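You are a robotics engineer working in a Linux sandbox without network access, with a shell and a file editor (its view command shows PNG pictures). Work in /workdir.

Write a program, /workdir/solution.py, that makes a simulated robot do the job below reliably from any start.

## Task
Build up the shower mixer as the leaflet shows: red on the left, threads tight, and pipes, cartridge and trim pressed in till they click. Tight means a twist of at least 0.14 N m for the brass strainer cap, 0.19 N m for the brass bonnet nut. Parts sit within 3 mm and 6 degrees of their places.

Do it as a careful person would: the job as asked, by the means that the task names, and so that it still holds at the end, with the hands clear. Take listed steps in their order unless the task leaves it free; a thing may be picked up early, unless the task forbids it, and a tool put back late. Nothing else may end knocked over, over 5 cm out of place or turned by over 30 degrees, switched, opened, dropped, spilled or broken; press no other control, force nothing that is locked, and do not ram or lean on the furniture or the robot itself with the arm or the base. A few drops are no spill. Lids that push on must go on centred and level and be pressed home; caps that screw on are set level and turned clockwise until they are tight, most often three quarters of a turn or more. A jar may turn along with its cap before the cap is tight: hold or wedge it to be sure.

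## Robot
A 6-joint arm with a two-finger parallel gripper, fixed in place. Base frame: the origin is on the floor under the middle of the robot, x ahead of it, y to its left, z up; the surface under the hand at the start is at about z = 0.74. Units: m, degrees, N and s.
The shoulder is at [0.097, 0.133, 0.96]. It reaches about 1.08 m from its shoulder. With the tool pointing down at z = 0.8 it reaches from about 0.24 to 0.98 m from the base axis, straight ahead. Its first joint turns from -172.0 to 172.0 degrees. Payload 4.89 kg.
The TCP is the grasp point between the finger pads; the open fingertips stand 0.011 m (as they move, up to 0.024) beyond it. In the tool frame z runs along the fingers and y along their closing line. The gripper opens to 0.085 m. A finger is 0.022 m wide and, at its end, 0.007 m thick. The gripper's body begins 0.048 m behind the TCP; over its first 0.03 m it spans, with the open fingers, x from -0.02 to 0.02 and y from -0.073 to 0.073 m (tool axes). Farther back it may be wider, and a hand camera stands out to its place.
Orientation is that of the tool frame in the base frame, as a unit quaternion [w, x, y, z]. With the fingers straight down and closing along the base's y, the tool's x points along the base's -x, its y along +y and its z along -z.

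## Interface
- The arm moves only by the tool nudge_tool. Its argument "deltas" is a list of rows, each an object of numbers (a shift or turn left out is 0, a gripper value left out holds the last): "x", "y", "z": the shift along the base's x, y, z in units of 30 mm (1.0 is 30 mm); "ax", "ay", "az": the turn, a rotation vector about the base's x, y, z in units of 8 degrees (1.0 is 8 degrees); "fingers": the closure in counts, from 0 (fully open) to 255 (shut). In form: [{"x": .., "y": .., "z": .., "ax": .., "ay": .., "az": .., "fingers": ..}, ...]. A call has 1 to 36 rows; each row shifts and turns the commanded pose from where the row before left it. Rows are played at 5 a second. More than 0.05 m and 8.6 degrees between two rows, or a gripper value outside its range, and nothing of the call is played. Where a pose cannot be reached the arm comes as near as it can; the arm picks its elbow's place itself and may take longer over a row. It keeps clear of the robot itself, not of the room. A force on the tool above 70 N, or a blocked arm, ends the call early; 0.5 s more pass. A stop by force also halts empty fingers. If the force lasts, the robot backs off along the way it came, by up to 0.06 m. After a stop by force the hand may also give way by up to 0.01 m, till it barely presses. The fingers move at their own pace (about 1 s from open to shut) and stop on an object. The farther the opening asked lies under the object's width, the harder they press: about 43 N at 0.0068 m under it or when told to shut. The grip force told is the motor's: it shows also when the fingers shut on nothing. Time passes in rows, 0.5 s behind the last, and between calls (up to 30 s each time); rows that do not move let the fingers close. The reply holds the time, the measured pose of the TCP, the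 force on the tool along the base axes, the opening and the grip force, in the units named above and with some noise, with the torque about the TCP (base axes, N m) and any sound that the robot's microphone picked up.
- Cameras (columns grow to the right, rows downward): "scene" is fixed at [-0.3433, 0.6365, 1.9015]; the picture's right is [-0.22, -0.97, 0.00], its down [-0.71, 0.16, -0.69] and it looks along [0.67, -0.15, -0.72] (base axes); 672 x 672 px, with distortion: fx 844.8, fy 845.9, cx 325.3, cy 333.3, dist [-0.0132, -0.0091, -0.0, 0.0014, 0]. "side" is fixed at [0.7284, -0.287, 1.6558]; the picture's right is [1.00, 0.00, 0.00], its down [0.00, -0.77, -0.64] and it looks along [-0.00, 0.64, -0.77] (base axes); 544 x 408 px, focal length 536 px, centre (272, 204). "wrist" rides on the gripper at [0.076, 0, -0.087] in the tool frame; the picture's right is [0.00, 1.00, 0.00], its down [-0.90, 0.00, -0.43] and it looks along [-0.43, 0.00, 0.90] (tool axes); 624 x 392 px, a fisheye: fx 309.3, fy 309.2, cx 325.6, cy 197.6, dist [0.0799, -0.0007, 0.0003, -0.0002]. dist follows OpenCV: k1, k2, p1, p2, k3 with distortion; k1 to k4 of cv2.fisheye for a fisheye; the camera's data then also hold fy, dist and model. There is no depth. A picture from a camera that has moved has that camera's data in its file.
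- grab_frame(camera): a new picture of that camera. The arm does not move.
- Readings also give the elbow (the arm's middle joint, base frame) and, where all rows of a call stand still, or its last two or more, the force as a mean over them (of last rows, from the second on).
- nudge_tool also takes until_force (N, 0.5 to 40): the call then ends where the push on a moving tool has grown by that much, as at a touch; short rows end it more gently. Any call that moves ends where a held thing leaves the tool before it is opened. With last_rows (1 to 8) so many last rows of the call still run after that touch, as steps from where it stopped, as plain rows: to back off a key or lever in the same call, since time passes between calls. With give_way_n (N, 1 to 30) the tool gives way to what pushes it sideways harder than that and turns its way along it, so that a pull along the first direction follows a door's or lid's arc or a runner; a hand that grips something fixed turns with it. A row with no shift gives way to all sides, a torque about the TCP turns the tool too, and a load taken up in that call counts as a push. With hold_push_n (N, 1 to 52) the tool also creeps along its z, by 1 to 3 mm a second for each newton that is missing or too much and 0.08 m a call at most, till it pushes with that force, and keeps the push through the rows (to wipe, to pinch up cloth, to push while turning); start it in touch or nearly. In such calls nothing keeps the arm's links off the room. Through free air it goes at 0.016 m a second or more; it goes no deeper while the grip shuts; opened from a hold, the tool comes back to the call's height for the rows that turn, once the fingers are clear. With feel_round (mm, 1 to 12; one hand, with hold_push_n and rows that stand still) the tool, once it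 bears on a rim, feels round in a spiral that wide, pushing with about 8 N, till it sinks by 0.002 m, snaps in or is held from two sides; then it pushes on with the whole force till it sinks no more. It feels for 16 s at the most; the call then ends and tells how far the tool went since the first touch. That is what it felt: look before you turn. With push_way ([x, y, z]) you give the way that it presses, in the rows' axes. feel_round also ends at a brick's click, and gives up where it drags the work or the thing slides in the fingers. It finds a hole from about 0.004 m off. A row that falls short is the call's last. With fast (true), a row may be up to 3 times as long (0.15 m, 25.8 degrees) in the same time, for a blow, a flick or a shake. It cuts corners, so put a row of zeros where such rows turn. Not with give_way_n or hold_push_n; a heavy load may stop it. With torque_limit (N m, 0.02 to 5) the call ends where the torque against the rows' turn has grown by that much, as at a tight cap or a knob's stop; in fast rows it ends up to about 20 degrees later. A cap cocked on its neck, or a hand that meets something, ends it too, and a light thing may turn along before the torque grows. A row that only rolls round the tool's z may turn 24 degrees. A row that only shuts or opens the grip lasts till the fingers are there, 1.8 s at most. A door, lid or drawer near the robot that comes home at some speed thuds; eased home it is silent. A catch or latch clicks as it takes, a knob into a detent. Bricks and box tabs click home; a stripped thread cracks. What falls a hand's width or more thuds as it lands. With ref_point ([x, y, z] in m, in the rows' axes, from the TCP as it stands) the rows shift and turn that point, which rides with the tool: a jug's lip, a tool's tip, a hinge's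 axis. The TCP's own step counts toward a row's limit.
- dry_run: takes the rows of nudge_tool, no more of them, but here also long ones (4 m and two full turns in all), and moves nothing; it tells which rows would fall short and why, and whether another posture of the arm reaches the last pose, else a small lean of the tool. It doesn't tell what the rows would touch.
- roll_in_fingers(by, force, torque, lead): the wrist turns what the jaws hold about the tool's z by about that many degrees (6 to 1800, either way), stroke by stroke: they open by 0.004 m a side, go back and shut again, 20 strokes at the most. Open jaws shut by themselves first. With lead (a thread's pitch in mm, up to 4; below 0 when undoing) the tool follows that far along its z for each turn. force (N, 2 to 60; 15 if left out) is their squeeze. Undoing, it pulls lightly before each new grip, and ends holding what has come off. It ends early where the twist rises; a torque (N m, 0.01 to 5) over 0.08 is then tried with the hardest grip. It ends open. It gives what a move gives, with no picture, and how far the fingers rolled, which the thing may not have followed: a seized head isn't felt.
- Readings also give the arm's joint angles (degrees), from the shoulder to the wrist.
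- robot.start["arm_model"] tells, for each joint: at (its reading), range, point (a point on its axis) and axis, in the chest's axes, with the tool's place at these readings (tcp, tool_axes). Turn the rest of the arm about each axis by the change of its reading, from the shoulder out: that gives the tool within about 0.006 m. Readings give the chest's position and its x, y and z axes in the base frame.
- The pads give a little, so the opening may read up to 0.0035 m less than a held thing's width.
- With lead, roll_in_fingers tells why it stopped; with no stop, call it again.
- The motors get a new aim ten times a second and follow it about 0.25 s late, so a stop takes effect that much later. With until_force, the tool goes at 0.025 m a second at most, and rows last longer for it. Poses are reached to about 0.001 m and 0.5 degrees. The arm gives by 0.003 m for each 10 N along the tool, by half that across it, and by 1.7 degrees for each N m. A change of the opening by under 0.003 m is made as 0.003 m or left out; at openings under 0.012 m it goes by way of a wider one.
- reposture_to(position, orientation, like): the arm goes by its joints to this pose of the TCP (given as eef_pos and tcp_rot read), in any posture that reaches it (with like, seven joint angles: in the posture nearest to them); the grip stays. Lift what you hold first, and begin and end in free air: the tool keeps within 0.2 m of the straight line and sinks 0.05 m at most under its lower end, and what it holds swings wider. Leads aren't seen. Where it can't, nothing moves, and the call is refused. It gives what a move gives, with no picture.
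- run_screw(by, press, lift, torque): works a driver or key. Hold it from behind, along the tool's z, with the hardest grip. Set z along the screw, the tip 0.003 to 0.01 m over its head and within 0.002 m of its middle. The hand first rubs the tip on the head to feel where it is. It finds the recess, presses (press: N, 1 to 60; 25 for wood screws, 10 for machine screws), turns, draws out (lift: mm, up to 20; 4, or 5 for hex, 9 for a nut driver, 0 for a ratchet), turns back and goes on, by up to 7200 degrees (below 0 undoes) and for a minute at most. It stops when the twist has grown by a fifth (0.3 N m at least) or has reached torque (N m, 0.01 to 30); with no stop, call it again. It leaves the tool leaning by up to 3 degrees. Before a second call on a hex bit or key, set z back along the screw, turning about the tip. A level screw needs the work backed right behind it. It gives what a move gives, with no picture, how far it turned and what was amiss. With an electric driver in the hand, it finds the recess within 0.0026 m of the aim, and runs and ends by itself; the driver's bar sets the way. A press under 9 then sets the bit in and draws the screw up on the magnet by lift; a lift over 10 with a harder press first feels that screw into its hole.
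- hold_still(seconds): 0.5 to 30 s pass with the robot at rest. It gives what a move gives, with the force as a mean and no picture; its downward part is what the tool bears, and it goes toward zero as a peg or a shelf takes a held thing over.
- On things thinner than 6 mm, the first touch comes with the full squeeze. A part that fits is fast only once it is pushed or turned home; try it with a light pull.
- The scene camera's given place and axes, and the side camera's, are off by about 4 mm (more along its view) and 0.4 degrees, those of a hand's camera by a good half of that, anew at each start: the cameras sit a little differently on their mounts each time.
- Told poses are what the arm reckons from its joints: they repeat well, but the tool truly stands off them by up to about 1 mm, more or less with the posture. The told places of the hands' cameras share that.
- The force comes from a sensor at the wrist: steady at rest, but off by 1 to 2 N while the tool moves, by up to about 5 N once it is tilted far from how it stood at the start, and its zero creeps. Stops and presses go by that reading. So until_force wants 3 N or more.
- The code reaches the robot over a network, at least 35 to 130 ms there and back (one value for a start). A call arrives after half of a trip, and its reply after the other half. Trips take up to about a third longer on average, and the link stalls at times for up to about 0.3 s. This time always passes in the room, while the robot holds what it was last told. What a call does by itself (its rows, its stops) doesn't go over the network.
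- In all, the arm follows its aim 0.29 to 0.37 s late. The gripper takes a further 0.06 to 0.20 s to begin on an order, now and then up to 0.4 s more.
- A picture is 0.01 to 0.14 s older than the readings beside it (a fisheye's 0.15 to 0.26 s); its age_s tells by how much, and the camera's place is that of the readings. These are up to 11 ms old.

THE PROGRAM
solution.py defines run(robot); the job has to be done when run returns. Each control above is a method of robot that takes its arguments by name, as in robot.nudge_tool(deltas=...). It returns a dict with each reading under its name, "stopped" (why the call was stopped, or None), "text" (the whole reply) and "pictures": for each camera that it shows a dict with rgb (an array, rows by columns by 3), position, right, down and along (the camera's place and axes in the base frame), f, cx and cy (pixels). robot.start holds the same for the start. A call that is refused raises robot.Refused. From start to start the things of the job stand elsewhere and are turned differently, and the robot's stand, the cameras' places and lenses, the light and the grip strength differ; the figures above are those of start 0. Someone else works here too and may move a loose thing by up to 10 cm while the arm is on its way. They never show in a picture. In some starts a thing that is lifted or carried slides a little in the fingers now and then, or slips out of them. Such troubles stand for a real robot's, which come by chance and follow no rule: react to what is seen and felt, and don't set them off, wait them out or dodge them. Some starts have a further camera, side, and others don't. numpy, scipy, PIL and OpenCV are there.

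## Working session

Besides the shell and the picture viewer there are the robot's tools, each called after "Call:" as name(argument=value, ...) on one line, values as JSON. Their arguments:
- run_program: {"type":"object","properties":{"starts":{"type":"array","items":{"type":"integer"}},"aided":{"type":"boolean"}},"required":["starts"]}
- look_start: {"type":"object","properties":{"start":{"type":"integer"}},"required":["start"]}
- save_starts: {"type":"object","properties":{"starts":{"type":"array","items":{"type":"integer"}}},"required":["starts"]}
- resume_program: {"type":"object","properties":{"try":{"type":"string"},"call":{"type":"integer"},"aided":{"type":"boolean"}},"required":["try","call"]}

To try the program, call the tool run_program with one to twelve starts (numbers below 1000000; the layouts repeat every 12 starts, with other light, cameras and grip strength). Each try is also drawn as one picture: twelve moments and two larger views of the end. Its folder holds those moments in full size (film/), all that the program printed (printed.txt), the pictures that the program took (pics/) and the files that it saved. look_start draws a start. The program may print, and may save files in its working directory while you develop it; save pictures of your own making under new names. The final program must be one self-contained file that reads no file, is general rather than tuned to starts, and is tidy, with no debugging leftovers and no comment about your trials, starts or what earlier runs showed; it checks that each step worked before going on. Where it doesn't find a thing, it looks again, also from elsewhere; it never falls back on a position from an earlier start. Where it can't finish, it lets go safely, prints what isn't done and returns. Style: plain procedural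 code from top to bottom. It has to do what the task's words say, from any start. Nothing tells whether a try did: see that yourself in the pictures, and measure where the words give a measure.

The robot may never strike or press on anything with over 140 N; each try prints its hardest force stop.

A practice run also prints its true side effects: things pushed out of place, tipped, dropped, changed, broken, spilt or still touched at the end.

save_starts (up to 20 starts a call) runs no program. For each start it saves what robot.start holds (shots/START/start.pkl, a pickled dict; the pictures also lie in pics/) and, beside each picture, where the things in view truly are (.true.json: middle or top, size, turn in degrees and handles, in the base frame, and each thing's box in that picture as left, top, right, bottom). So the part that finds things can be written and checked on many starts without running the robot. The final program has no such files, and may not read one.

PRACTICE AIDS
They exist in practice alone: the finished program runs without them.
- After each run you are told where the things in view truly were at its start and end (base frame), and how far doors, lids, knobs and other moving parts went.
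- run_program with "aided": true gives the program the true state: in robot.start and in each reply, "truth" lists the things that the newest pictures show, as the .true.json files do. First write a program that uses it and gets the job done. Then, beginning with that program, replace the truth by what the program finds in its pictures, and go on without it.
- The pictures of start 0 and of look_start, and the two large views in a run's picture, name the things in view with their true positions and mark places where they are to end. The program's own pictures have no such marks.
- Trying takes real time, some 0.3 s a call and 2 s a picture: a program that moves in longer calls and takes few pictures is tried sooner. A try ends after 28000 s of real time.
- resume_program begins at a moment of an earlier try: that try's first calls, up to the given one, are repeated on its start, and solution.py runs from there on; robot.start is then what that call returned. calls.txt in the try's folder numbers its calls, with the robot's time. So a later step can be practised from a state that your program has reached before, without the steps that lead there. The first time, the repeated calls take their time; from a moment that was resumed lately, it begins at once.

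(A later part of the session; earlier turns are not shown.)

```bash
mkdir -p /workdir/dev; cd /workdir/dev; cat > geo.py <<'EOF'
import math

import cv2
import numpy as np
from scipy import ndimage, optimize
from scipy.spatial.transform import Rotation

TABLE = 0.74
UP = np.array([0.0, 0.0, 1.0])


def unit(v):
    v = np.asarray(v, float)
    return v / np.linalg.norm(v, axis=-1, keepdims=True)


def wrap(angle, period=360.0):
    return (angle + period / 2) % period - period / 2


def heading(angle):
    a = math.radians(angle)
    return np.array([math.cos(a), math.sin(a), 0.0])


def bearing(v):
    return math.degrees(math.atan2(v[1], v[0]))


def turn(axis, angle):
    return Rotation.from_rotvec(unit(axis) * math.radians(angle)).as_matrix()


def rotvec(rot):
    return np.degrees(Rotation.from_matrix(rot).as_rotvec())


def at_height(p, z):
    return np.array([p[0], p[1], z])


def camera_axes(pic):
    u, _, vt = np.linalg.svd(np.array([pic["right"], pic["down"], pic["along"]], float))
    return u @ vt


def project(pic, points):
    """Pixels of points given in the base frame."""
    p = (np.asarray(points, float) - pic["position"]) @ camera_axes(pic).T
    k = pic.get("dist")
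    if pic.get("model") == "fisheye":
        r = np.maximum(np.hypot(p[..., 0], p[..., 1]), 1e-9)
        t = np.arctan2(r, p[..., 2])
        t2 = t * t
        s = t * (1 + t2 * (k[0] + t2 * (k[1] + t2 * (k[2] + t2 * k[3])))) / r
        s = np.where(t < 1.5, s, 10 / r)
        x, y = p[..., 0] * s, p[..., 1] * s
    else:
        z = np.maximum(p[..., 2], 1e-3)
        x, y = np.clip(p[..., 0] / z, -1.2, 1.2), np.clip(p[..., 1] / z, -1.2, 1.2)
        if k is not None:
            r2 = x * x + y * y
            s = 1 + r2 * (k[0] + r2 * (k[1] + r2 * k[4]))
            x, y = (x * s + 2 * k[2] * x * y + k[3] * (r2 + 2 * x * x),
                    y * s + k[2] * (r2 + 2 * y * y) + 2 * k[3] * x * y)
    return np.stack([pic["cx"] + pic["f"] * x, pic["cy"] + pic.get("fy", pic["f"]) * y], -1)


def rays(pic, pixels):
    """Directions in the base frame along which pixels look."""
    px = np.asarray(pixels, float)
    lens = np.array([[pic["f"], 0, pic["cx"]], [0, pic.get("fy", pic["f"]), pic["cy"]], [0, 0, 1.0]])
    k = np.asarray(pic.get("dist", np.zeros(5)), float)
    undo = cv2.fisheye.undistortPoints if pic.get("model") == "fisheye" else cv2.undistortPoints
    xy = undo(px.reshape(-1, 1, 2).copy(), lens, k).reshape(px.shape)
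    return unit(np.concatenate([xy, np.ones(px.shape[:-1] + (1,))], -1)) @ camera_axes(pic)


def on_level(pic, pixels, z):
    d = rays(pic, pixels)
    return pic["position"] + d * ((z - pic["position"][2]) / d[..., 2:])
EOF
cat > util.py <<'EOF'
import json, pickle, glob, os
from geo import *
from PIL import Image
np.set_printoptions(precision=4, suppress=True, linewidth=160)
def start(i): return pickle.load(open(f'/workdir/shots/{i}/start.pkl','rb'))
def truth(i):
    seen={}
    for f in glob.glob(f'/workdir/shots/{i}/pics/*.true.json'):
        for o in json.load(open(f))['things']: seen[(o['name'],tuple(o['centre']))]=o
    return list(seen.values())
def loadpic(f):
    d=json.load(open(f[:-4]+'.json'))
    d={k:(np.array(v,float) if isinstance(v,list) else v) for k,v in d.items()}
    d['rgb']=np.array(Image.open(f).convert('RGB')); return d
def tri(pics,pxs):
    A=np.zeros((3,3));b=np.zeros(3)
    for p,x in zip(pics,pxs):
        d=rays(p,x);M=np.eye(3)-np.outer(d,d);A+=M;b+=M@p['position']
    X=np.linalg.solve(A,b)
    return X,[np.round(project(p,X)-x,1) for p,x in zip(pics,pxs)]
def save(im,name): Image.fromarray(np.clip(im,0,255).astype(np.uint8)).save('/workdir/pics/'+name+'.png')
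def tile(ims,n):
    h=max(i.shape[0] for i in ims);w=max(i.shape[1] for i in ims)
    W=np.zeros((h*((len(ims)+n-1)//n),w*n,3),np.uint8)
    for k,i in enumerate(ims):
        if i.ndim==2: i=np.dstack([i]*3)
        W[h*(k//n):h*(k//n)+i.shape[0],w*(k%n):w*(k%n)+i.shape[1]]=np.clip(i,0,255)
    return W
def crop(p,c,r,s):
    im=p['rgb'] if isinstance(p,dict) else p
    M=np.array([[s,0,-(c[0]-r)*s],[0,s,-(c[1]-r)*s]],float)
    return cv2.warpAffine(im,M,(int(2*r*s),int(2*r*s)),flags=cv2.INTER_CUBIC)
EOF
python3 -c "
from util import *
s=start(0);P=[s['pictures']['scene'],s['pictures']['side']]
for n,a,b in [('TL',(32,263),(272,0)),('TR',(205,144),(420,90)),('BL',(128,410),(231,131)),('BR',(273,280),(363,215))]:
    print(n,*tri(P,[np.array(a,float),np.array(b,float)]))
for z in (0.76,0.77):
  print(on_level(P[0],[(299,413),(342,365)],z), on_level(P[1],[(219,226)],z))
print(on_level(P[0],[(290,140),(625,265),(392,670),(0,390)],0.74))
"

```

```text
TL [0.7275 0.8649 1.0143] [array([1.2, 1.6]), array([ 0.7, -1.2])]
TR [1.0169 0.5563 0.999 ] [array([0.8, 1.3]), array([ 0.9, -1.2])]
BL [0.6295 0.7604 0.72  ] [array([6.7, 6.7]), array([ 3.8, -5.2])]
BR [0.9277 0.4599 0.7207] [array([-1.2, -1.4]), array([-1.1,  1.3])]
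[[0.5422 0.481  0.76  ]
 [0.6322 0.3834 0.76  ]] [[0.6151 0.4018 0.76  ]]
[[0.5345 0.4823 0.77  ]
 [0.6237 0.3857 0.77  ]] [[0.6164 0.3941 0.77  ]]
[[ 1.384   0.3311  0.74  ]
 [ 0.7862 -0.253   0.74  ]
 [ 0.0899  0.4438  0.74  ]
 [ 0.7272  0.99    0.74  ]]
```

```bash
cd /workdir/dev; cat > mot0.py <<'EOF'

import pickle
S = {}
CAM_AT = np.array([0.076, 0, -0.087])

def take(reply):
    S["r"] = reply
    S["p"] = np.array(reply["eef_pos"], float)
    w, x, y, z = reply["tcp_rot"]
    S["R"] = Rotation.from_quat([x, y, z, w]).as_matrix()
    return reply

def begin(robot):
    S["robot"] = robot
    take(robot.start)
    S["cp"], S["cR"] = S["p"].copy(), S["R"].copy()
    S["n"] = 0
    np.set_printoptions(precision=4, suppress=True, linewidth=200)

def row(shift=(0, 0, 0), rot=(0, 0, 0), fingers=None):
    r = dict(zip(("x", "y", "z"), (float(v) / 0.03 for v in shift)))
    r.update(zip(("ax", "ay", "az"), (float(v) / 8 for v in rot)))
    if fingers is not None:
        r["fingers"] = fingers
    return r

def nudge(rows, **kw):
    for r in rows:
        S["cp"] = S["cp"] + 0.03 * np.array([r.get(k, 0) for k in ("x", "y", "z")])
        S["cR"] = Rotation.from_rotvec(np.radians([8 * r.get(k, 0) for k in ("ax", "ay", "az")])).as_matrix() @ S["cR"]
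    r = take(S["robot"].nudge_tool(deltas=rows, **kw))
    if r["stopped"]:
        S["cp"], S["cR"] = S["p"].copy(), S["R"].copy()
    return r

def show(tag=""):
    r = S["r"]
    extra = [l for l in r["text"].split("\n") if l.split(":")[0] not in ("time", "eef_pos", "tcp_rot", "ft_force", "moment", "opening", "grasp_force", "joint angles", "elbow", "chest position", "chest axes")]
    print(tag, "t", r["time"], "p", S["p"], "err", np.round(1000 * (S["p"] - S["cp"]), 1), np.round(rotvec(S["R"] @ S["cR"].T), 2), "F", r["ft_force"], "M", r["moment"], "op", r["opening"], r["grasp_force"], "q", r["joint angles"], r["stopped"], extra)

def frame(cam_side, z=(0, 0, -1)):
    z = unit(z)
    x = heading(cam_side) if np.isscalar(cam_side) else np.asarray(cam_side, float)
    x = unit(x - z * (x @ z))
    return np.column_stack([x, np.cross(z, x), z])

def move(p, R=None, step=0.045, fingers=None, tail=0, **kw):
    R = S["cR"] if R is None else R
    d, w = np.asarray(p, float) - S["cp"], rotvec(R @ S["cR"].T)
    n = max(1, math.ceil(np.linalg.norm(d) / step), math.ceil(np.linalg.norm(w) / 8.4))
    rows = [row(d / n, w / n, fingers)] * n + [row()] * tail
    while rows:
        r = nudge(rows[:36], **kw)
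        rows = rows[36:]
        if r["stopped"]:
            break
    return r

def snap(tag, cam="wrist"):
    r = take(S["robot"].grab_frame(camera=cam))
    pic = dict(r["pictures"][cam])
    pic.update(p=S["p"], R=S["R"], opening=r["opening"], truth=r.get("truth"))
    pickle.dump(pic, open(f"{tag}.pkl", "wb"))
    return pic

def view(target, side, pitch, dist, off=25.5):
    """camera stands on `side` of target, line of sight `pitch` from the vertical; off: angle of that line to tool z"""
    h = heading(side)
    c = np.asarray(target) + dist * (h * math.sin(math.radians(pitch)) + UP * math.cos(math.radians(pitch)))
    a = math.radians(pitch - off)
    R = frame(h * math.cos(a) - UP * math.sin(a), -h * math.sin(a) - UP * math.cos(a))
    return c - R @ CAM_AT, R
EOF
cat > e1.py <<'EOF'

def run(robot):
    begin(robot)
    TL=np.array([0.7275,0.8649,1.007]);TR=np.array([1.0169,0.5563,1.003]);BL=np.array([0.63,0.765,0.74])
    u=TR-TL;v=BL-TL;n=unit(np.cross(v,u))
    if n[2]<0:n=-n
    side=bearing(n);pitch=math.degrees(math.acos(n[2]));print(n,side,pitch)
    move([0.55,0.4,1.08],frame(side));show()
    p,R=view(TL+u/2+v/2,side,pitch-5,0.30)
    move(p,R,tail=2);show();snap("leaf_all")
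    for j,b in enumerate((0.27,0.55,0.8)):
        for i in ((0,1,2) if j%2==0 else (2,1,0)):
            p,R=view(TL+u*(0.17+0.33*i)+v*b,side,pitch-(15 if j==2 else 0),0.165)
            move(p,R,tail=2);show();snap(f"leaf_{j}{i}")
    move(at_height(S["cp"]+0.08*heading(side),1.0))
    B=np.array([0.62,0.475,0.80])
    for k,(s,pt,d) in enumerate([(0,0,0.22),(0,25,0.22),(0,50,0.2),(-45,45,0.2),(-90,55,0.22),(-135,30,0.2),(0,30,0.3),(45,45,0.2),(90,55,0.22),(135,30,0.2)]):
        p,R=view(B,side+s,pt,d,off=20)
        move(at_height(S["cp"],max(S["cp"][2],0.95)))
        move(at_height(p,max(p[2],0.95)),R)
        move(p,R,tail=2);show();snap(f"body_{k}")
    print(S["r"]["text"], S["r"].keys())
EOF
cat geo.py mot0.py e1.py > ../solution.py
```

```text
(no output)
```

Call:
run_program(starts=[0], aided=true)

```text
start 0: the program crashed; ended at 7 s after 3 calls; force stops 0; side effects: none; picture: runs/002_start0/film.png
truly, at the start (base frame, m): inlet strainer middle [0.629, 0.655, 0.76], turned -142.0 degrees; inlet strainer middle [0.872, 0.458, 0.76], turned 33.0 degrees; red limit ring middle [0.944, 0.335, 0.746], turned -66.0 degrees; chrome sleeve middle [1.013, 0.161, 0.77], turned -12.0 degrees; red supply pipe middle [0.505, 0.609, 0.748], turned -143.0 degrees; brass strainer cap middle [0.472, 0.525, 0.753], turned -36.0 degrees; blue supply pipe middle [0.674, 0.308, 0.748], turned -96.0 degrees; brass strainer cap middle [0.793, 0.22, 0.753], turned -72.0 degrees; valve cartridge middle [0.322, 0.585, 0.753], turned -24.0 degrees; brass bonnet nut middle [0.836, 0.405, 0.749], turned -102.0 degrees; chrome trim plate middle [0.478, 0.875, 0.758], turned 33.0 degrees; shower lever middle [1.045, 0.243, 0.755], turned 51.0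 degrees; white lever button middle [0.917, 0.154, 0.748], turned -174.0 degrees
truly, at the end (base frame, m): inlet strainer middle [0.629, 0.655, 0.76], turned -142.0 degrees; inlet strainer middle [0.872, 0.458, 0.76], turned 33.0 degrees; red limit ring middle [0.944, 0.335, 0.746], turned -66.0 degrees; chrome sleeve middle [1.013, 0.161, 0.77], turned -12.0 degrees; red supply pipe middle [0.505, 0.609, 0.748], turned -143.0 degrees; brass strainer cap middle [0.472, 0.525, 0.753], turned -36.0 degrees; blue supply pipe middle [0.674, 0.308, 0.748], turned -96.0 degrees; brass strainer cap middle [0.793, 0.22, 0.753], turned -72.0 degrees; valve cartridge middle [0.322, 0.585, 0.753], turned -24.0 degrees; brass bonnet nut middle [0.836, 0.405, 0.749], turned -102.0 degrees; chrome trim plate middle [0.478, 0.875, 0.758], turned 33.0 degrees; shower lever middle [1.045, 0.243, 0.755], turned 51.0 degrees; white lever button middle [0.917, 0.154, 0.748], turned -174.0 degrees; leaflet middle [0.837, 0.68, 0.873], turned -47.0 degrees; trim plate rest middle [0.561, 0.83, 0.746], turned -23.0 degrees
[-0.6435 -0.6095  0.463 ] -136.5559617414036 62.41666948519547
 t 3.4 p [0.5505 0.3997 1.0796] err [ 0.5 -0.3 -0.4] [ 0.04 -0.11  0.09] F [-0.2, 0.8, 0.2] M [-0.11, -0.01, 0.0] op 0.0853 0.1 q [27.0, 17.6, 0.0, 78.9, 96.5, 90.0, -16.5] None ["joints allow a turn about the tool's z of: [190.0, -150.0]"]
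 t 6.6 p [0.7205 0.5623 0.9992] err [ 0.3 -0.5 -0.2] [-0.16  0.25 -0.11] F [-0.8, -0.2, 0.6] M [0.0, -0.12, -0.02] op 0.0853 0.0 q [29.4, 40.0, 0.0, 69.6, 140.6, 82.6, -11.8] None ['mean force: [-0.26, 0.08, 0.81]', "joints allow a turn about the tool's z of: [180.0, -160.0]"]
Traceback (most recent call last):
  File "solution.py", line 163, in run
    move(p,R,tail=2);show();snap("leaf_all")
                            ~~~~^^^^^^^^^^^^
  File "solution.py", line 141, in snap
    r = take(S["robot"].grab_frame(camera=cam))
  File "solution.py", line 89, in take
    S["p"] = np.array(reply["eef_pos"], float)
                      ~~~~~^^^^^^^^^^^
KeyError: 'eef_pos'
```

```bash
cd /workdir/dev; python3 - <<'EOF'
s=open('mot0.py').read()
s=s.replace('''r = take(S["robot"].grab_frame(camera=cam))''','''r = S["robot"].grab_frame(camera=cam)
    if S["n"] == 0: print(list(r.keys()), r["text"])
    S["n"] += 1''').replace('opening=r["opening"], truth','opening=S["r"]["opening"], truth')
s=s.replace('"chest position", "chest axes")','"chest position", "chest axes", "joints allow a turn about the tool\'s z of")')
open('mot0.py','w').write(s)
EOF
cat geo.py mot0.py e1.py > ../solution.py
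```

```text
(no output)
```

Call:
run_program(starts=[0], aided=true)

```text
start 0: the program ran to its end; ended at 73 s after 62 calls; force stops 0; side effects: none; picture: runs/003_start0/film.png
truly, at the start (base frame, m): inlet strainer middle [0.629, 0.655, 0.76], turned -142.0 degrees; inlet strainer middle [0.872, 0.458, 0.76], turned 33.0 degrees; red limit ring middle [0.944, 0.335, 0.746], turned -66.0 degrees; chrome sleeve middle [1.013, 0.161, 0.77], turned -12.0 degrees; red supply pipe middle [0.505, 0.609, 0.748], turned -143.0 degrees; brass strainer cap middle [0.472, 0.525, 0.753], turned -36.0 degrees; blue supply pipe middle [0.674, 0.308, 0.748], turned -96.0 degrees; brass strainer cap middle [0.793, 0.22, 0.753], turned -72.0 degrees; valve cartridge middle [0.322, 0.585, 0.753], turned -24.0 degrees; brass bonnet nut middle [0.836, 0.405, 0.749], turned -102.0 degrees; chrome trim plate middle [0.478, 0.875, 0.758], turned 33.0 degrees; shower lever middle [1.045, 0.243, 0.755], turned 51.0 degrees; white lever button middle [0.917, 0.154, 0.748], turned -174.0 degrees
truly, at the end (base frame, m): inlet strainer middle [0.629, 0.655, 0.76], turned -142.0 degrees; inlet strainer middle [0.872, 0.458, 0.76], turned 33.0 degrees; red limit ring middle [0.944, 0.335, 0.746], turned -66.0 degrees; chrome sleeve middle [1.013, 0.161, 0.77], turned -12.0 degrees; red supply pipe middle [0.505, 0.609, 0.748], turned -143.0 degrees; brass strainer cap middle [0.472, 0.525, 0.753], turned -36.0 degrees; blue supply pipe middle [0.674, 0.308, 0.748], turned -96.0 degrees; brass strainer cap middle [0.793, 0.22, 0.753], turned -72.0 degrees; valve cartridge middle [0.322, 0.585, 0.753], turned -24.0 degrees; brass bonnet nut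 middle [0.836, 0.405, 0.749], turned -102.0 degrees; chrome trim plate middle [0.478, 0.875, 0.758], turned 33.0 degrees; shower lever middle [1.045, 0.243, 0.755], turned 51.0 degrees; white lever button middle [0.917, 0.154, 0.748], turned -174.0 degrees; leaflet middle [0.837, 0.68, 0.873], turned -47.0 degrees; trim plate rest middle [0.561, 0.83, 0.746], turned -23.0 degrees
3.5, 0.0, 80.9, 119.1, 88.6, -14.1] None ['mean force: [-0.51, 0.62, 0.12]']
 t 39.0 p [0.5886 0.4447 0.8913] err [ 0.5 -0.1  0.1] [ 0.07  0.22 -0.03] F [-0.7, 0.9, 1.1] M [-0.17, -0.09, -0.06] op 0.0853 0.0 q [25.7, 27.5, 0.0, 108.8, 165.0, 81.2, -15.3] None ['mean force: [-0.18, 0.56, 0.9]']
 t 43.6 p [0.5848 0.4755 0.8949] err [ 0.6 -0.5  0.2] [ 0.01  0.04 -0.09] F [-0.7, 0.4, 0.1] M [-0.03, -0.16, -0.03] op 0.0853 0.0 q [36.4, 31.5, 0.0, 96.7, 148.5, 105.1, 35.3] None ['mean force: [-0.64, 0.18, 0.21]']
 t 48.1 p [0.5743 0.5243 0.8989] err [ 1.1 -0.1  0.4] [-0.01  0.19  0.21] F [-0.2, 0.6, 1.0] M [-0.04, -0.01, -0.06] op 0.0853 0.1 q [45.9, 42.7, 0.0, 73.4, 114.4, 124.9, 92.8] None ['mean force: [-0.29, 0.56, 0.37]']
 t 52.9 p [0.6212 0.4854 0.9008] err [0.9 0.4 0.1] [-0.06  0.2   0.16] F [-0.6, 0.3, -0.4] M [-0.05, -0.06, 0.0] op 0.0853 0.1 q [33.2, 42.7, 0.0, 65.6, 102.3, 98.2, 125.0] None ['mean force: [-0.41, 0.43, -0.27]']
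 t 59.5 p [0.5767 0.4344 0.9873] err [ 0.3  0.7 -0. ] [-0.03 -0.02  0.05] F [0.1, 0.9, 0.1] M [-0.13, 0.01, -0.03] op 0.0853 0.1 q [27.6, 21.6, 0.0, 90.3, 121.5, 87.3, -15.7] None ['mean force: [-0.15, 0.74, 0.05]']
 t 63.9 p [0.6198 0.4393 0.8951] err [0.8 0.1 0.4] [-0.09 -0.03 -0.19] F [0.3, 0.0, 0.4] M [-0.05, 0.03, 0.04] op 0.0853 0.0 q [19.3, 30.9, 0.0, 94.4, 134.9, 66.9, -66.9] None ['mean force: [0.51, 0.1, 0.41]']
 t 68.5 p [0.6674 0.4254 0.8992] err [ 0.6 -0.2  0.7] [0.18 0.02 0.06] F [0.6, 0.7, 0.8] M [-0.16, 0.06, 0.11] op 0.0853 0.0 q [14.8, 44.6, 0.0, 65.3, 91.4, 59.6, -123.8] None ['mean force: [0.54, 0.41, 0.43]']
 t 73.3 p [0.6304 0.4748 0.9011] err [0.4 0.1 0.4] [0.33 0.21 0.03] F [-0.4, 0.4, -0.2] M [-0.06, -0.04, 0.02] op 0.0853 0.1 q [27.7, 42.9, 0.0, 64.4, 98.6, 84.8, -151.3] None ['mean force: [-0.39, 0.49, -0.41]']
time: 73.3
eef_pos: [0.6304, 0.4748, 0.9011]
tcp_rot: [-0.004, 0.996, -0.013, -0.089]
ft_force: [-0.4, 0.4, -0.2]
mean force: [-0.39, 0.49, -0.41]
moment: [-0.06, -0.04, 0.02]
opening: 0.0853
grasp_force: 0.1
joint angles: [27.7, 42.9, 0.0, 64.4, 98.6, 84.8, -151.3]
elbow: [0.313, 0.14, 1.2711]
joints allow a turn about the tool's z of: [320.0, -20.0]
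chest position: [-0.0001, -0.0, 0.9602]
chest axes: [[1.0, 0.0, 0.0], [0.0, 1.0, 0.0], [0.0, 0.0, 1.0]] dict_keys(['stopped', 'text', 'time', 'eef_pos', 'tcp_rot', 'ft_force', 'mean force', 'moment', 'opening', 'grasp_force', 'joint angles', 'elbow', "joints allow a turn about the tool's z of", 'chest position', 'chest axes', 'truth', 'pictures'])
```

```bash
cd /workdir; ls runs runs/*3_start0 runs/*3_start0/pics | head -80
```

```text
runs:
002_start0
003_start0

runs/003_start0:
body_0.pkl
body_1.pkl
body_2.pkl
body_3.pkl
body_4.pkl
body_5.pkl
body_6.pkl
body_7.pkl
body_8.pkl
body_9.pkl
calls.txt
film
film.png
leaf_00.pkl
leaf_01.pkl
leaf_02.pkl
leaf_10.pkl
leaf_11.pkl
leaf_12.pkl
leaf_20.pkl
leaf_21.pkl
leaf_22.pkl
leaf_all.pkl
pics
printed.txt
solution.py

runs/003_start0/pics:
000_scene.json
000_scene.png
000_side.json
000_side.png
000_wrist.json
000_wrist.png
004_wrist.json
004_wrist.png
006_wrist.json
006_wrist.png
008_wrist.json
008_wrist.png
011_wrist.json
011_wrist.png
013_wrist.json
013_wrist.png
015_wrist.json
015_wrist.png
018_wrist.json
018_wrist.png
020_wrist.json
020_wrist.png
022_wrist.json
022_wrist.png
025_wrist.json
025_wrist.png
031_wrist.json
031_wrist.png
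035_wrist.json
035_wrist.png
040_wrist.json
040_wrist.png
045_wrist.json
045_wrist.png
049_wrist.json
049_wrist.png
054_wrist.json
054_wrist.png
059_wrist.json
059_wrist.png
064_wrist.json
064_wrist.png
068_wrist.json
068_wrist.png
073_wrist.json
073_wrist.png
```

```bash
cd /workdir/dev; head -c 1500 ../runs/003_start0/printed.txt; python3 -c "
from util import *
L=lambda n: pickle.load(open(f'../runs/003_start0/{n}.pkl','rb'))
z=lambda n,s=2.0: cv2.resize(L(n)['rgb'][0:340,130:520],None,fx=s,fy=s,interpolation=cv2.INTER_CUBIC)
save(tile([z(n) for n in ['leaf_00','leaf_01','leaf_02','leaf_10']],2),'l1')
save(tile([z(n) for n in ['leaf_11','leaf_12','leaf_20','leaf_22']],2),'l2')
print(L('body_0')['truth'])
"
```

```text
[-0.6435 -0.6095  0.463 ] -136.5559617414036 62.41666948519547
 t 3.4 p [0.5505 0.3994 1.0796] err [ 0.5 -0.6 -0.4] [ 0.04 -0.11  0.09] F [-0.8, 0.1, -0.3] M [0.0, -0.1, 0.0] op 0.0853 0.1 q [26.9, 17.5, 0.0, 78.9, 96.5, 90.0, -16.6] None []
 t 6.6 p [0.7206 0.5627 0.9994] err [ 0.4 -0.1  0. ] [-0.08  0.05 -0.14] F [-0.3, -0.7, 0.1] M [0.09, -0.08, 0.01] op 0.0853 0.0 q [29.5, 40.0, 0.0, 69.7, 140.9, 82.7, -11.8] None ['mean force: [-0.1, -0.07, 0.94]']
['stopped', 'text', 'taken', 'truth', 'pictures'] taken
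 t 8.8 p [0.7262 0.7627 0.9866] err [-0.   0.1 -0.1] [ 0.02 -0.1  -0.02] F [0.0, 0.5, 1.6] M [-0.13, 0.01, -0.04] op 0.0853 0.1 q [40.9, 65.3, 0.0, 27.4, 129.6, 88.6, -2.0] None ['mean force: [0.29, 0.79, 1.44]']
 t 10.8 p [0.8221 0.6608 0.9854] err [ 0.3  0.  -0. ] [ 0.02 -0.1  -0.02] F [-0.2, 0.1, 1.3] M [-0.09, -0.02, -0.02] op 0.0853 0.1 q [31.6, 63.8, 0.0, 30.3, 130.6, 83.0, -9.5] None ['mean force: [0.25, 0.29, 1.07]']
 t 12.8 p [0.9174 0.5587 0.9842] err [ 0.1 -0.2  0.1] [ 0.02 -0.1  -0.02] F [-0.4, 0.2, 0.6] M [-0.05, -0.08, -0.03] op 0.0853 0.1 q [22.6, 68.9, 0.0, 20.1, 124.2, 77.7, -16.8] None ['mean force: [0.07, 0.19, 0.99]']
 t 14.3 p [0.89   0.5308 0.91  ] err [ 0.  -0.2  0.7] [ 0.02 -0.1  -0.02] F [0.0, 0.4, 1.5] M [-0.15, 0.02, -0.03] op 0.0853 0.2 q [21.6, 61.9, 0.0, 45.1, 142.0, 77.1, -17.7] None ['mean force: [-0.15, -0.03, 1.33]']
 t 16.3 p [0.7945 0.6329 0.911 ] err [0.  0.1 0.4] [ 0.02 -0.1  -0.02] F [0.2, -0.2, 1.1] M [-0.03, -0.01, 0.03] op 0.0853 [{'name': 'inlet strainer', 'centre': [0.629, 0.655, 0.76], 'size': [0.015, 0.015, 0.04], 'yaw': -142.0, 'tilt': 0, 'foot_top_z': [0.74, 0.78]}, {'name': 'inlet strainer', 'centre': [0.872, 0.458, 0.76], 'size': [0.015, 0.015, 0.04], 'yaw': 33.0, 'tilt': 0, 'foot_top_z': [0.74, 0.78]}, {'name': 'red limit ring', 'centre': [0.944, 0.335, 0.746], 'size': [0.03, 0.03, 0.012], 'yaw': -66.0, 'tilt': 0, 'foot_top_z': [0.74, 0.752]}, {'name': 'chrome sleeve', 'centre': [1.013, 0.161, 0.77], 'size': [0.05, 0.05, 0.06], 'yaw': -12.0, 'tilt': 0, 'foot_top_z': [0.74, 0.8]}, {'name': 'red supply pipe', 'centre': [0.505, 0.609, 0.748], 'size': [0.015, 0.015, 0.09], 'yaw': -143.0, 'tilt': 90, 'foot_top_z': [0.74, 0.755]}, {'name': 'brass strainer cap', 'centre': [0.472, 0.525, 0.753], 'size': [0.033, 0.035, 0.026], 'yaw':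 -36.0, 'tilt': 0, 'foot_top_z': [0.74, 0.766]}, {'name': 'blue supply pipe', 'centre': [0.674, 0.308, 0.748], 'size': [0.015, 0.015, 0.09], 'yaw': -96.0, 'tilt': 90, 'foot_top_z': [0.74, 0.755]}, {'name': 'brass strainer cap', 'centre': [0.793, 0.22, 0.753], 'size': [0.033, 0.035, 0.026], 'yaw': -72.0, 'tilt': 0, 'foot_top_z': [0.74, 0.766]}, {'name': 'valve cartridge', 'centre': [0.322, 0.585, 0.753], 'size': [0.027, 0.031, 0.106], 'yaw': -24.0, 'tilt': 90, 'foot_top_z': [0.737, 0.769]}, {'name': 'brass bonnet nut', 'centre': [0.836, 0.405, 0.749], 'size': [0.044, 0.044, 0.018], 'yaw': -102.0, 'tilt': 0, 'foot_top_z': [0.74, 0.758]}, {'name': 'chrome trim plate', 'centre': [0.478, 0.875, 0.758], 'size': [0.17, 0.17, 0.02], 'yaw': 33.0, 'tilt': 5, 'foot_top_z': [0.737, 0.778]}, {'name': 'shower lever', 'centre': [1.045, 0.243, 0.755], 'size': [0.042, 0.106, 0.03], 'yaw': 51.0, 'tilt': 0, 'foot_top_z': [0.74, 0.77]}, {'name': 'white lever button', 'centre': [0.917, 0.154, 0.748], 'size': [0.026, 0.026, 0.016], 'yaw': -174.0, 'tilt': 0, 'foot_top_z': [0.74, 0.756]}, {'name': 'leaflet', 'centre': [0.837, 0.68, 0.873], 'size': [0.42, 0.193, 0.265], 'yaw': -47.0, 'tilt': 0, 'foot_top_z': [0.74, 1.005]}, {'name': 'trim plate rest', 'centre': [0.561, 0.83, 0.746], 'size': [0.09, 0.12, 0.012], 'yaw': -23.0, 'tilt': 0, 'foot_top_z': [0.74, 0.752]}]
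```

View /workdir/pics/l1.png

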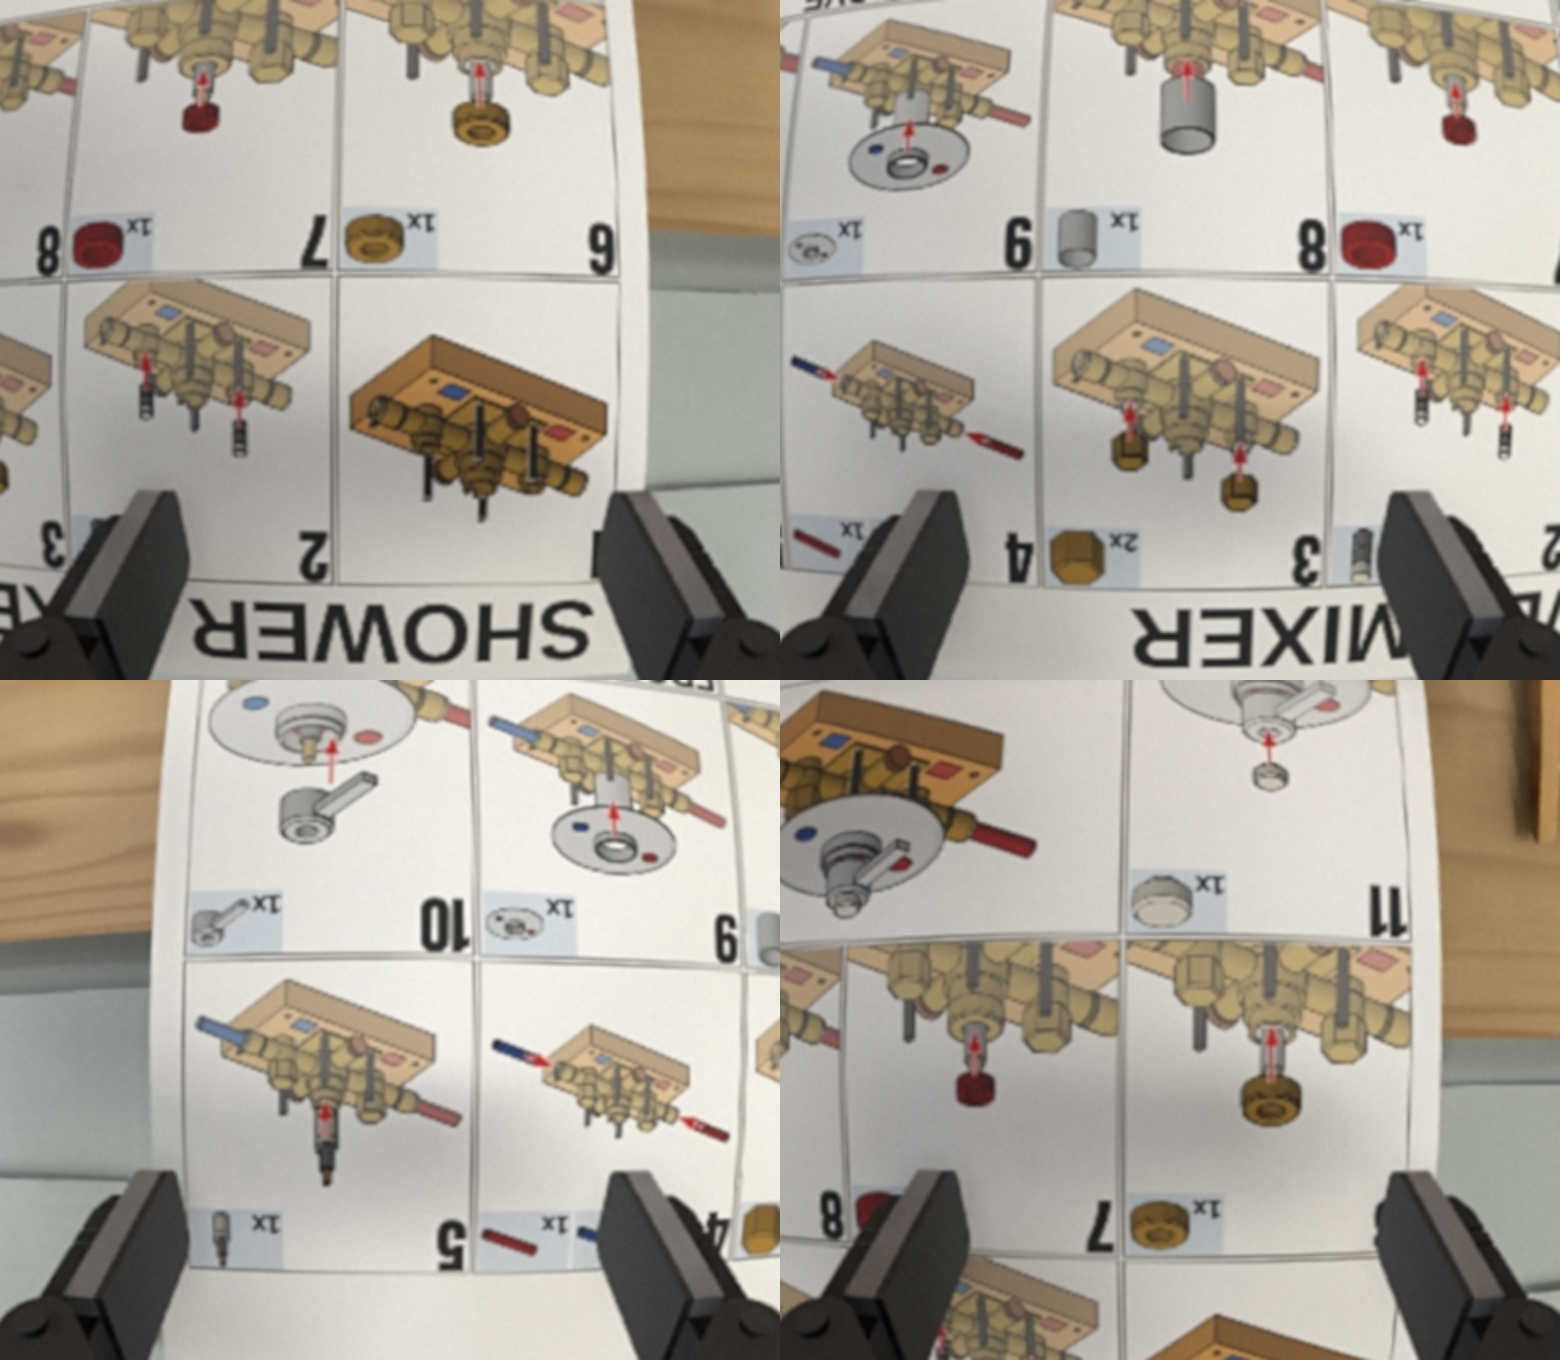

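View /workdir/pics/l2.png

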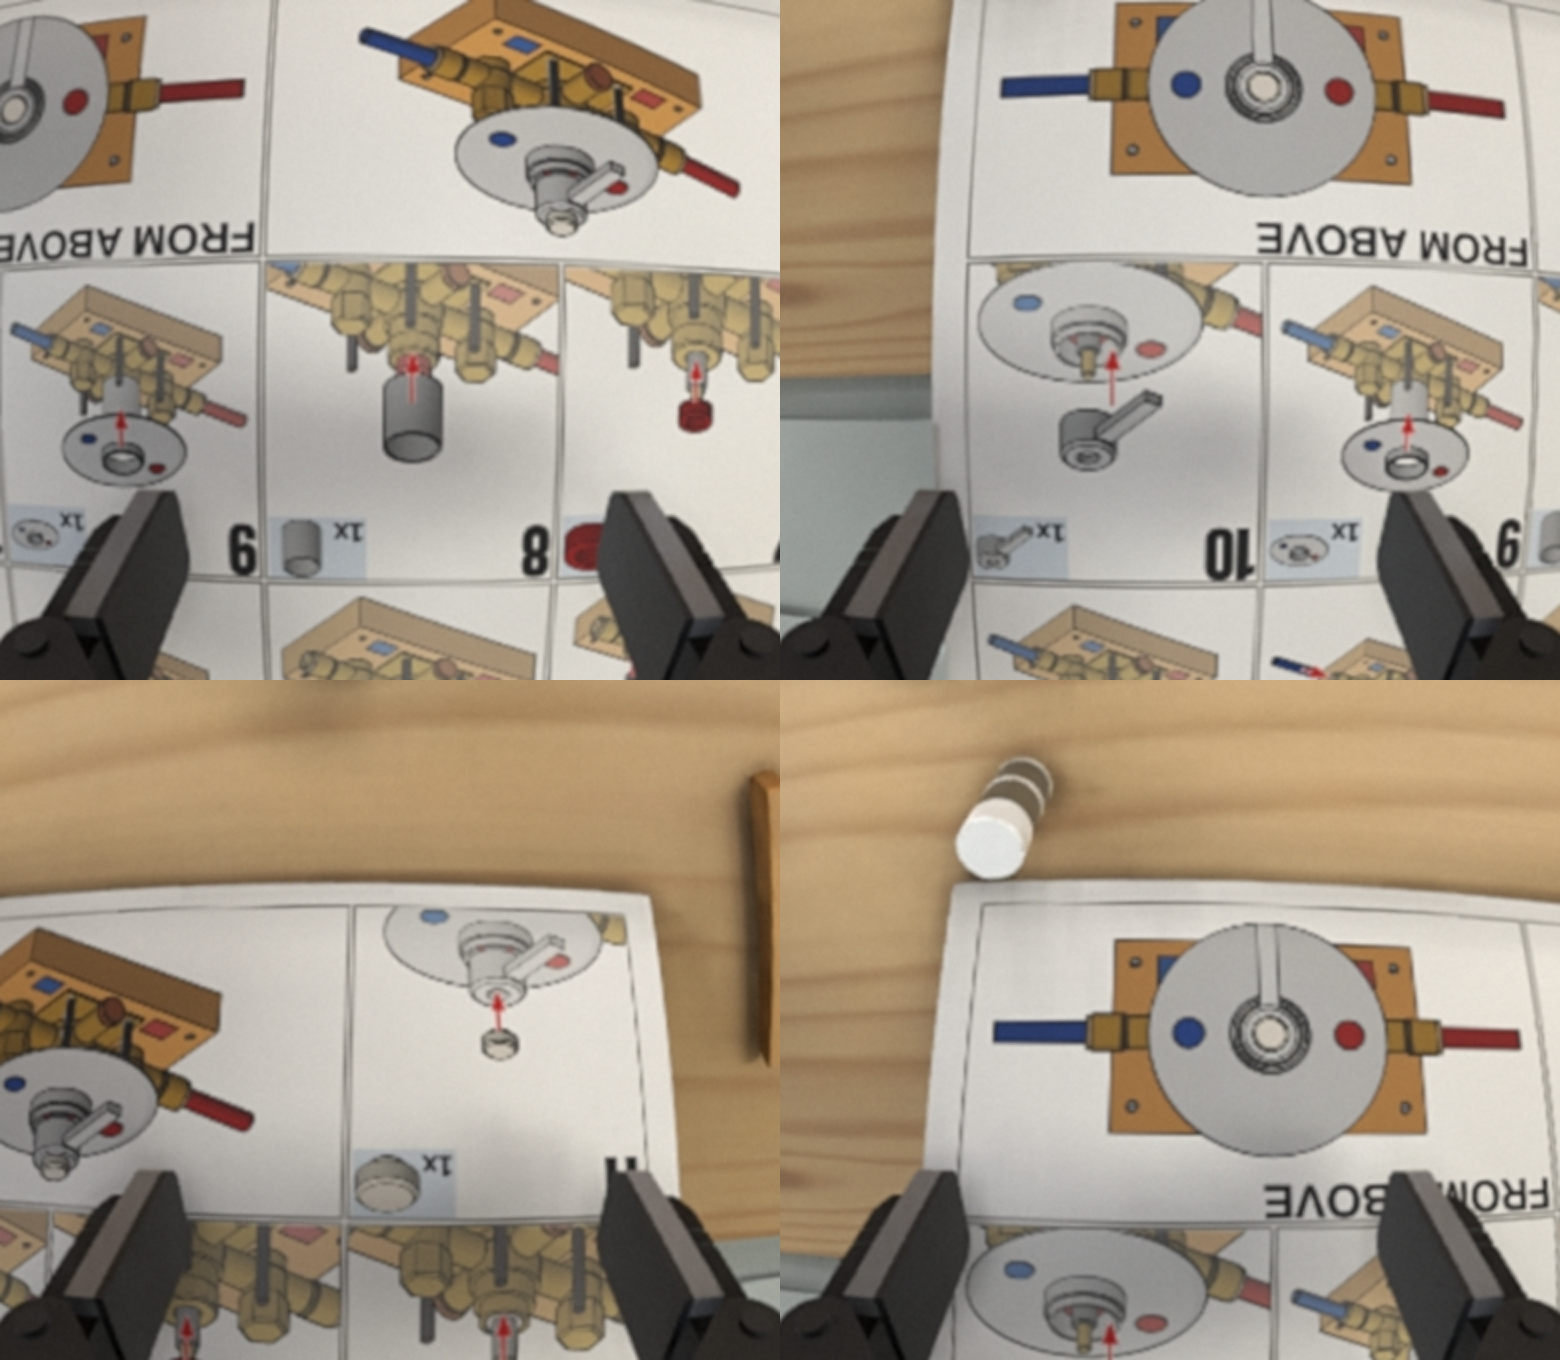

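```bash
cd /workdir/dev
python3 -c "
from util import *
L=lambda n: pickle.load(open(f'../runs/003_start0/{n}.pkl','rb'))
z=lambda n,s=2.0: cv2.resize(L(n)['rgb'][70:392,130:520],None,fx=s,fy=s,interpolation=cv2.INTER_CUBIC)
save(tile([z(f'body_{n}') for n in [0,2,3,4,5,9]],2),'b1')
"
```

```text
(no output)
```

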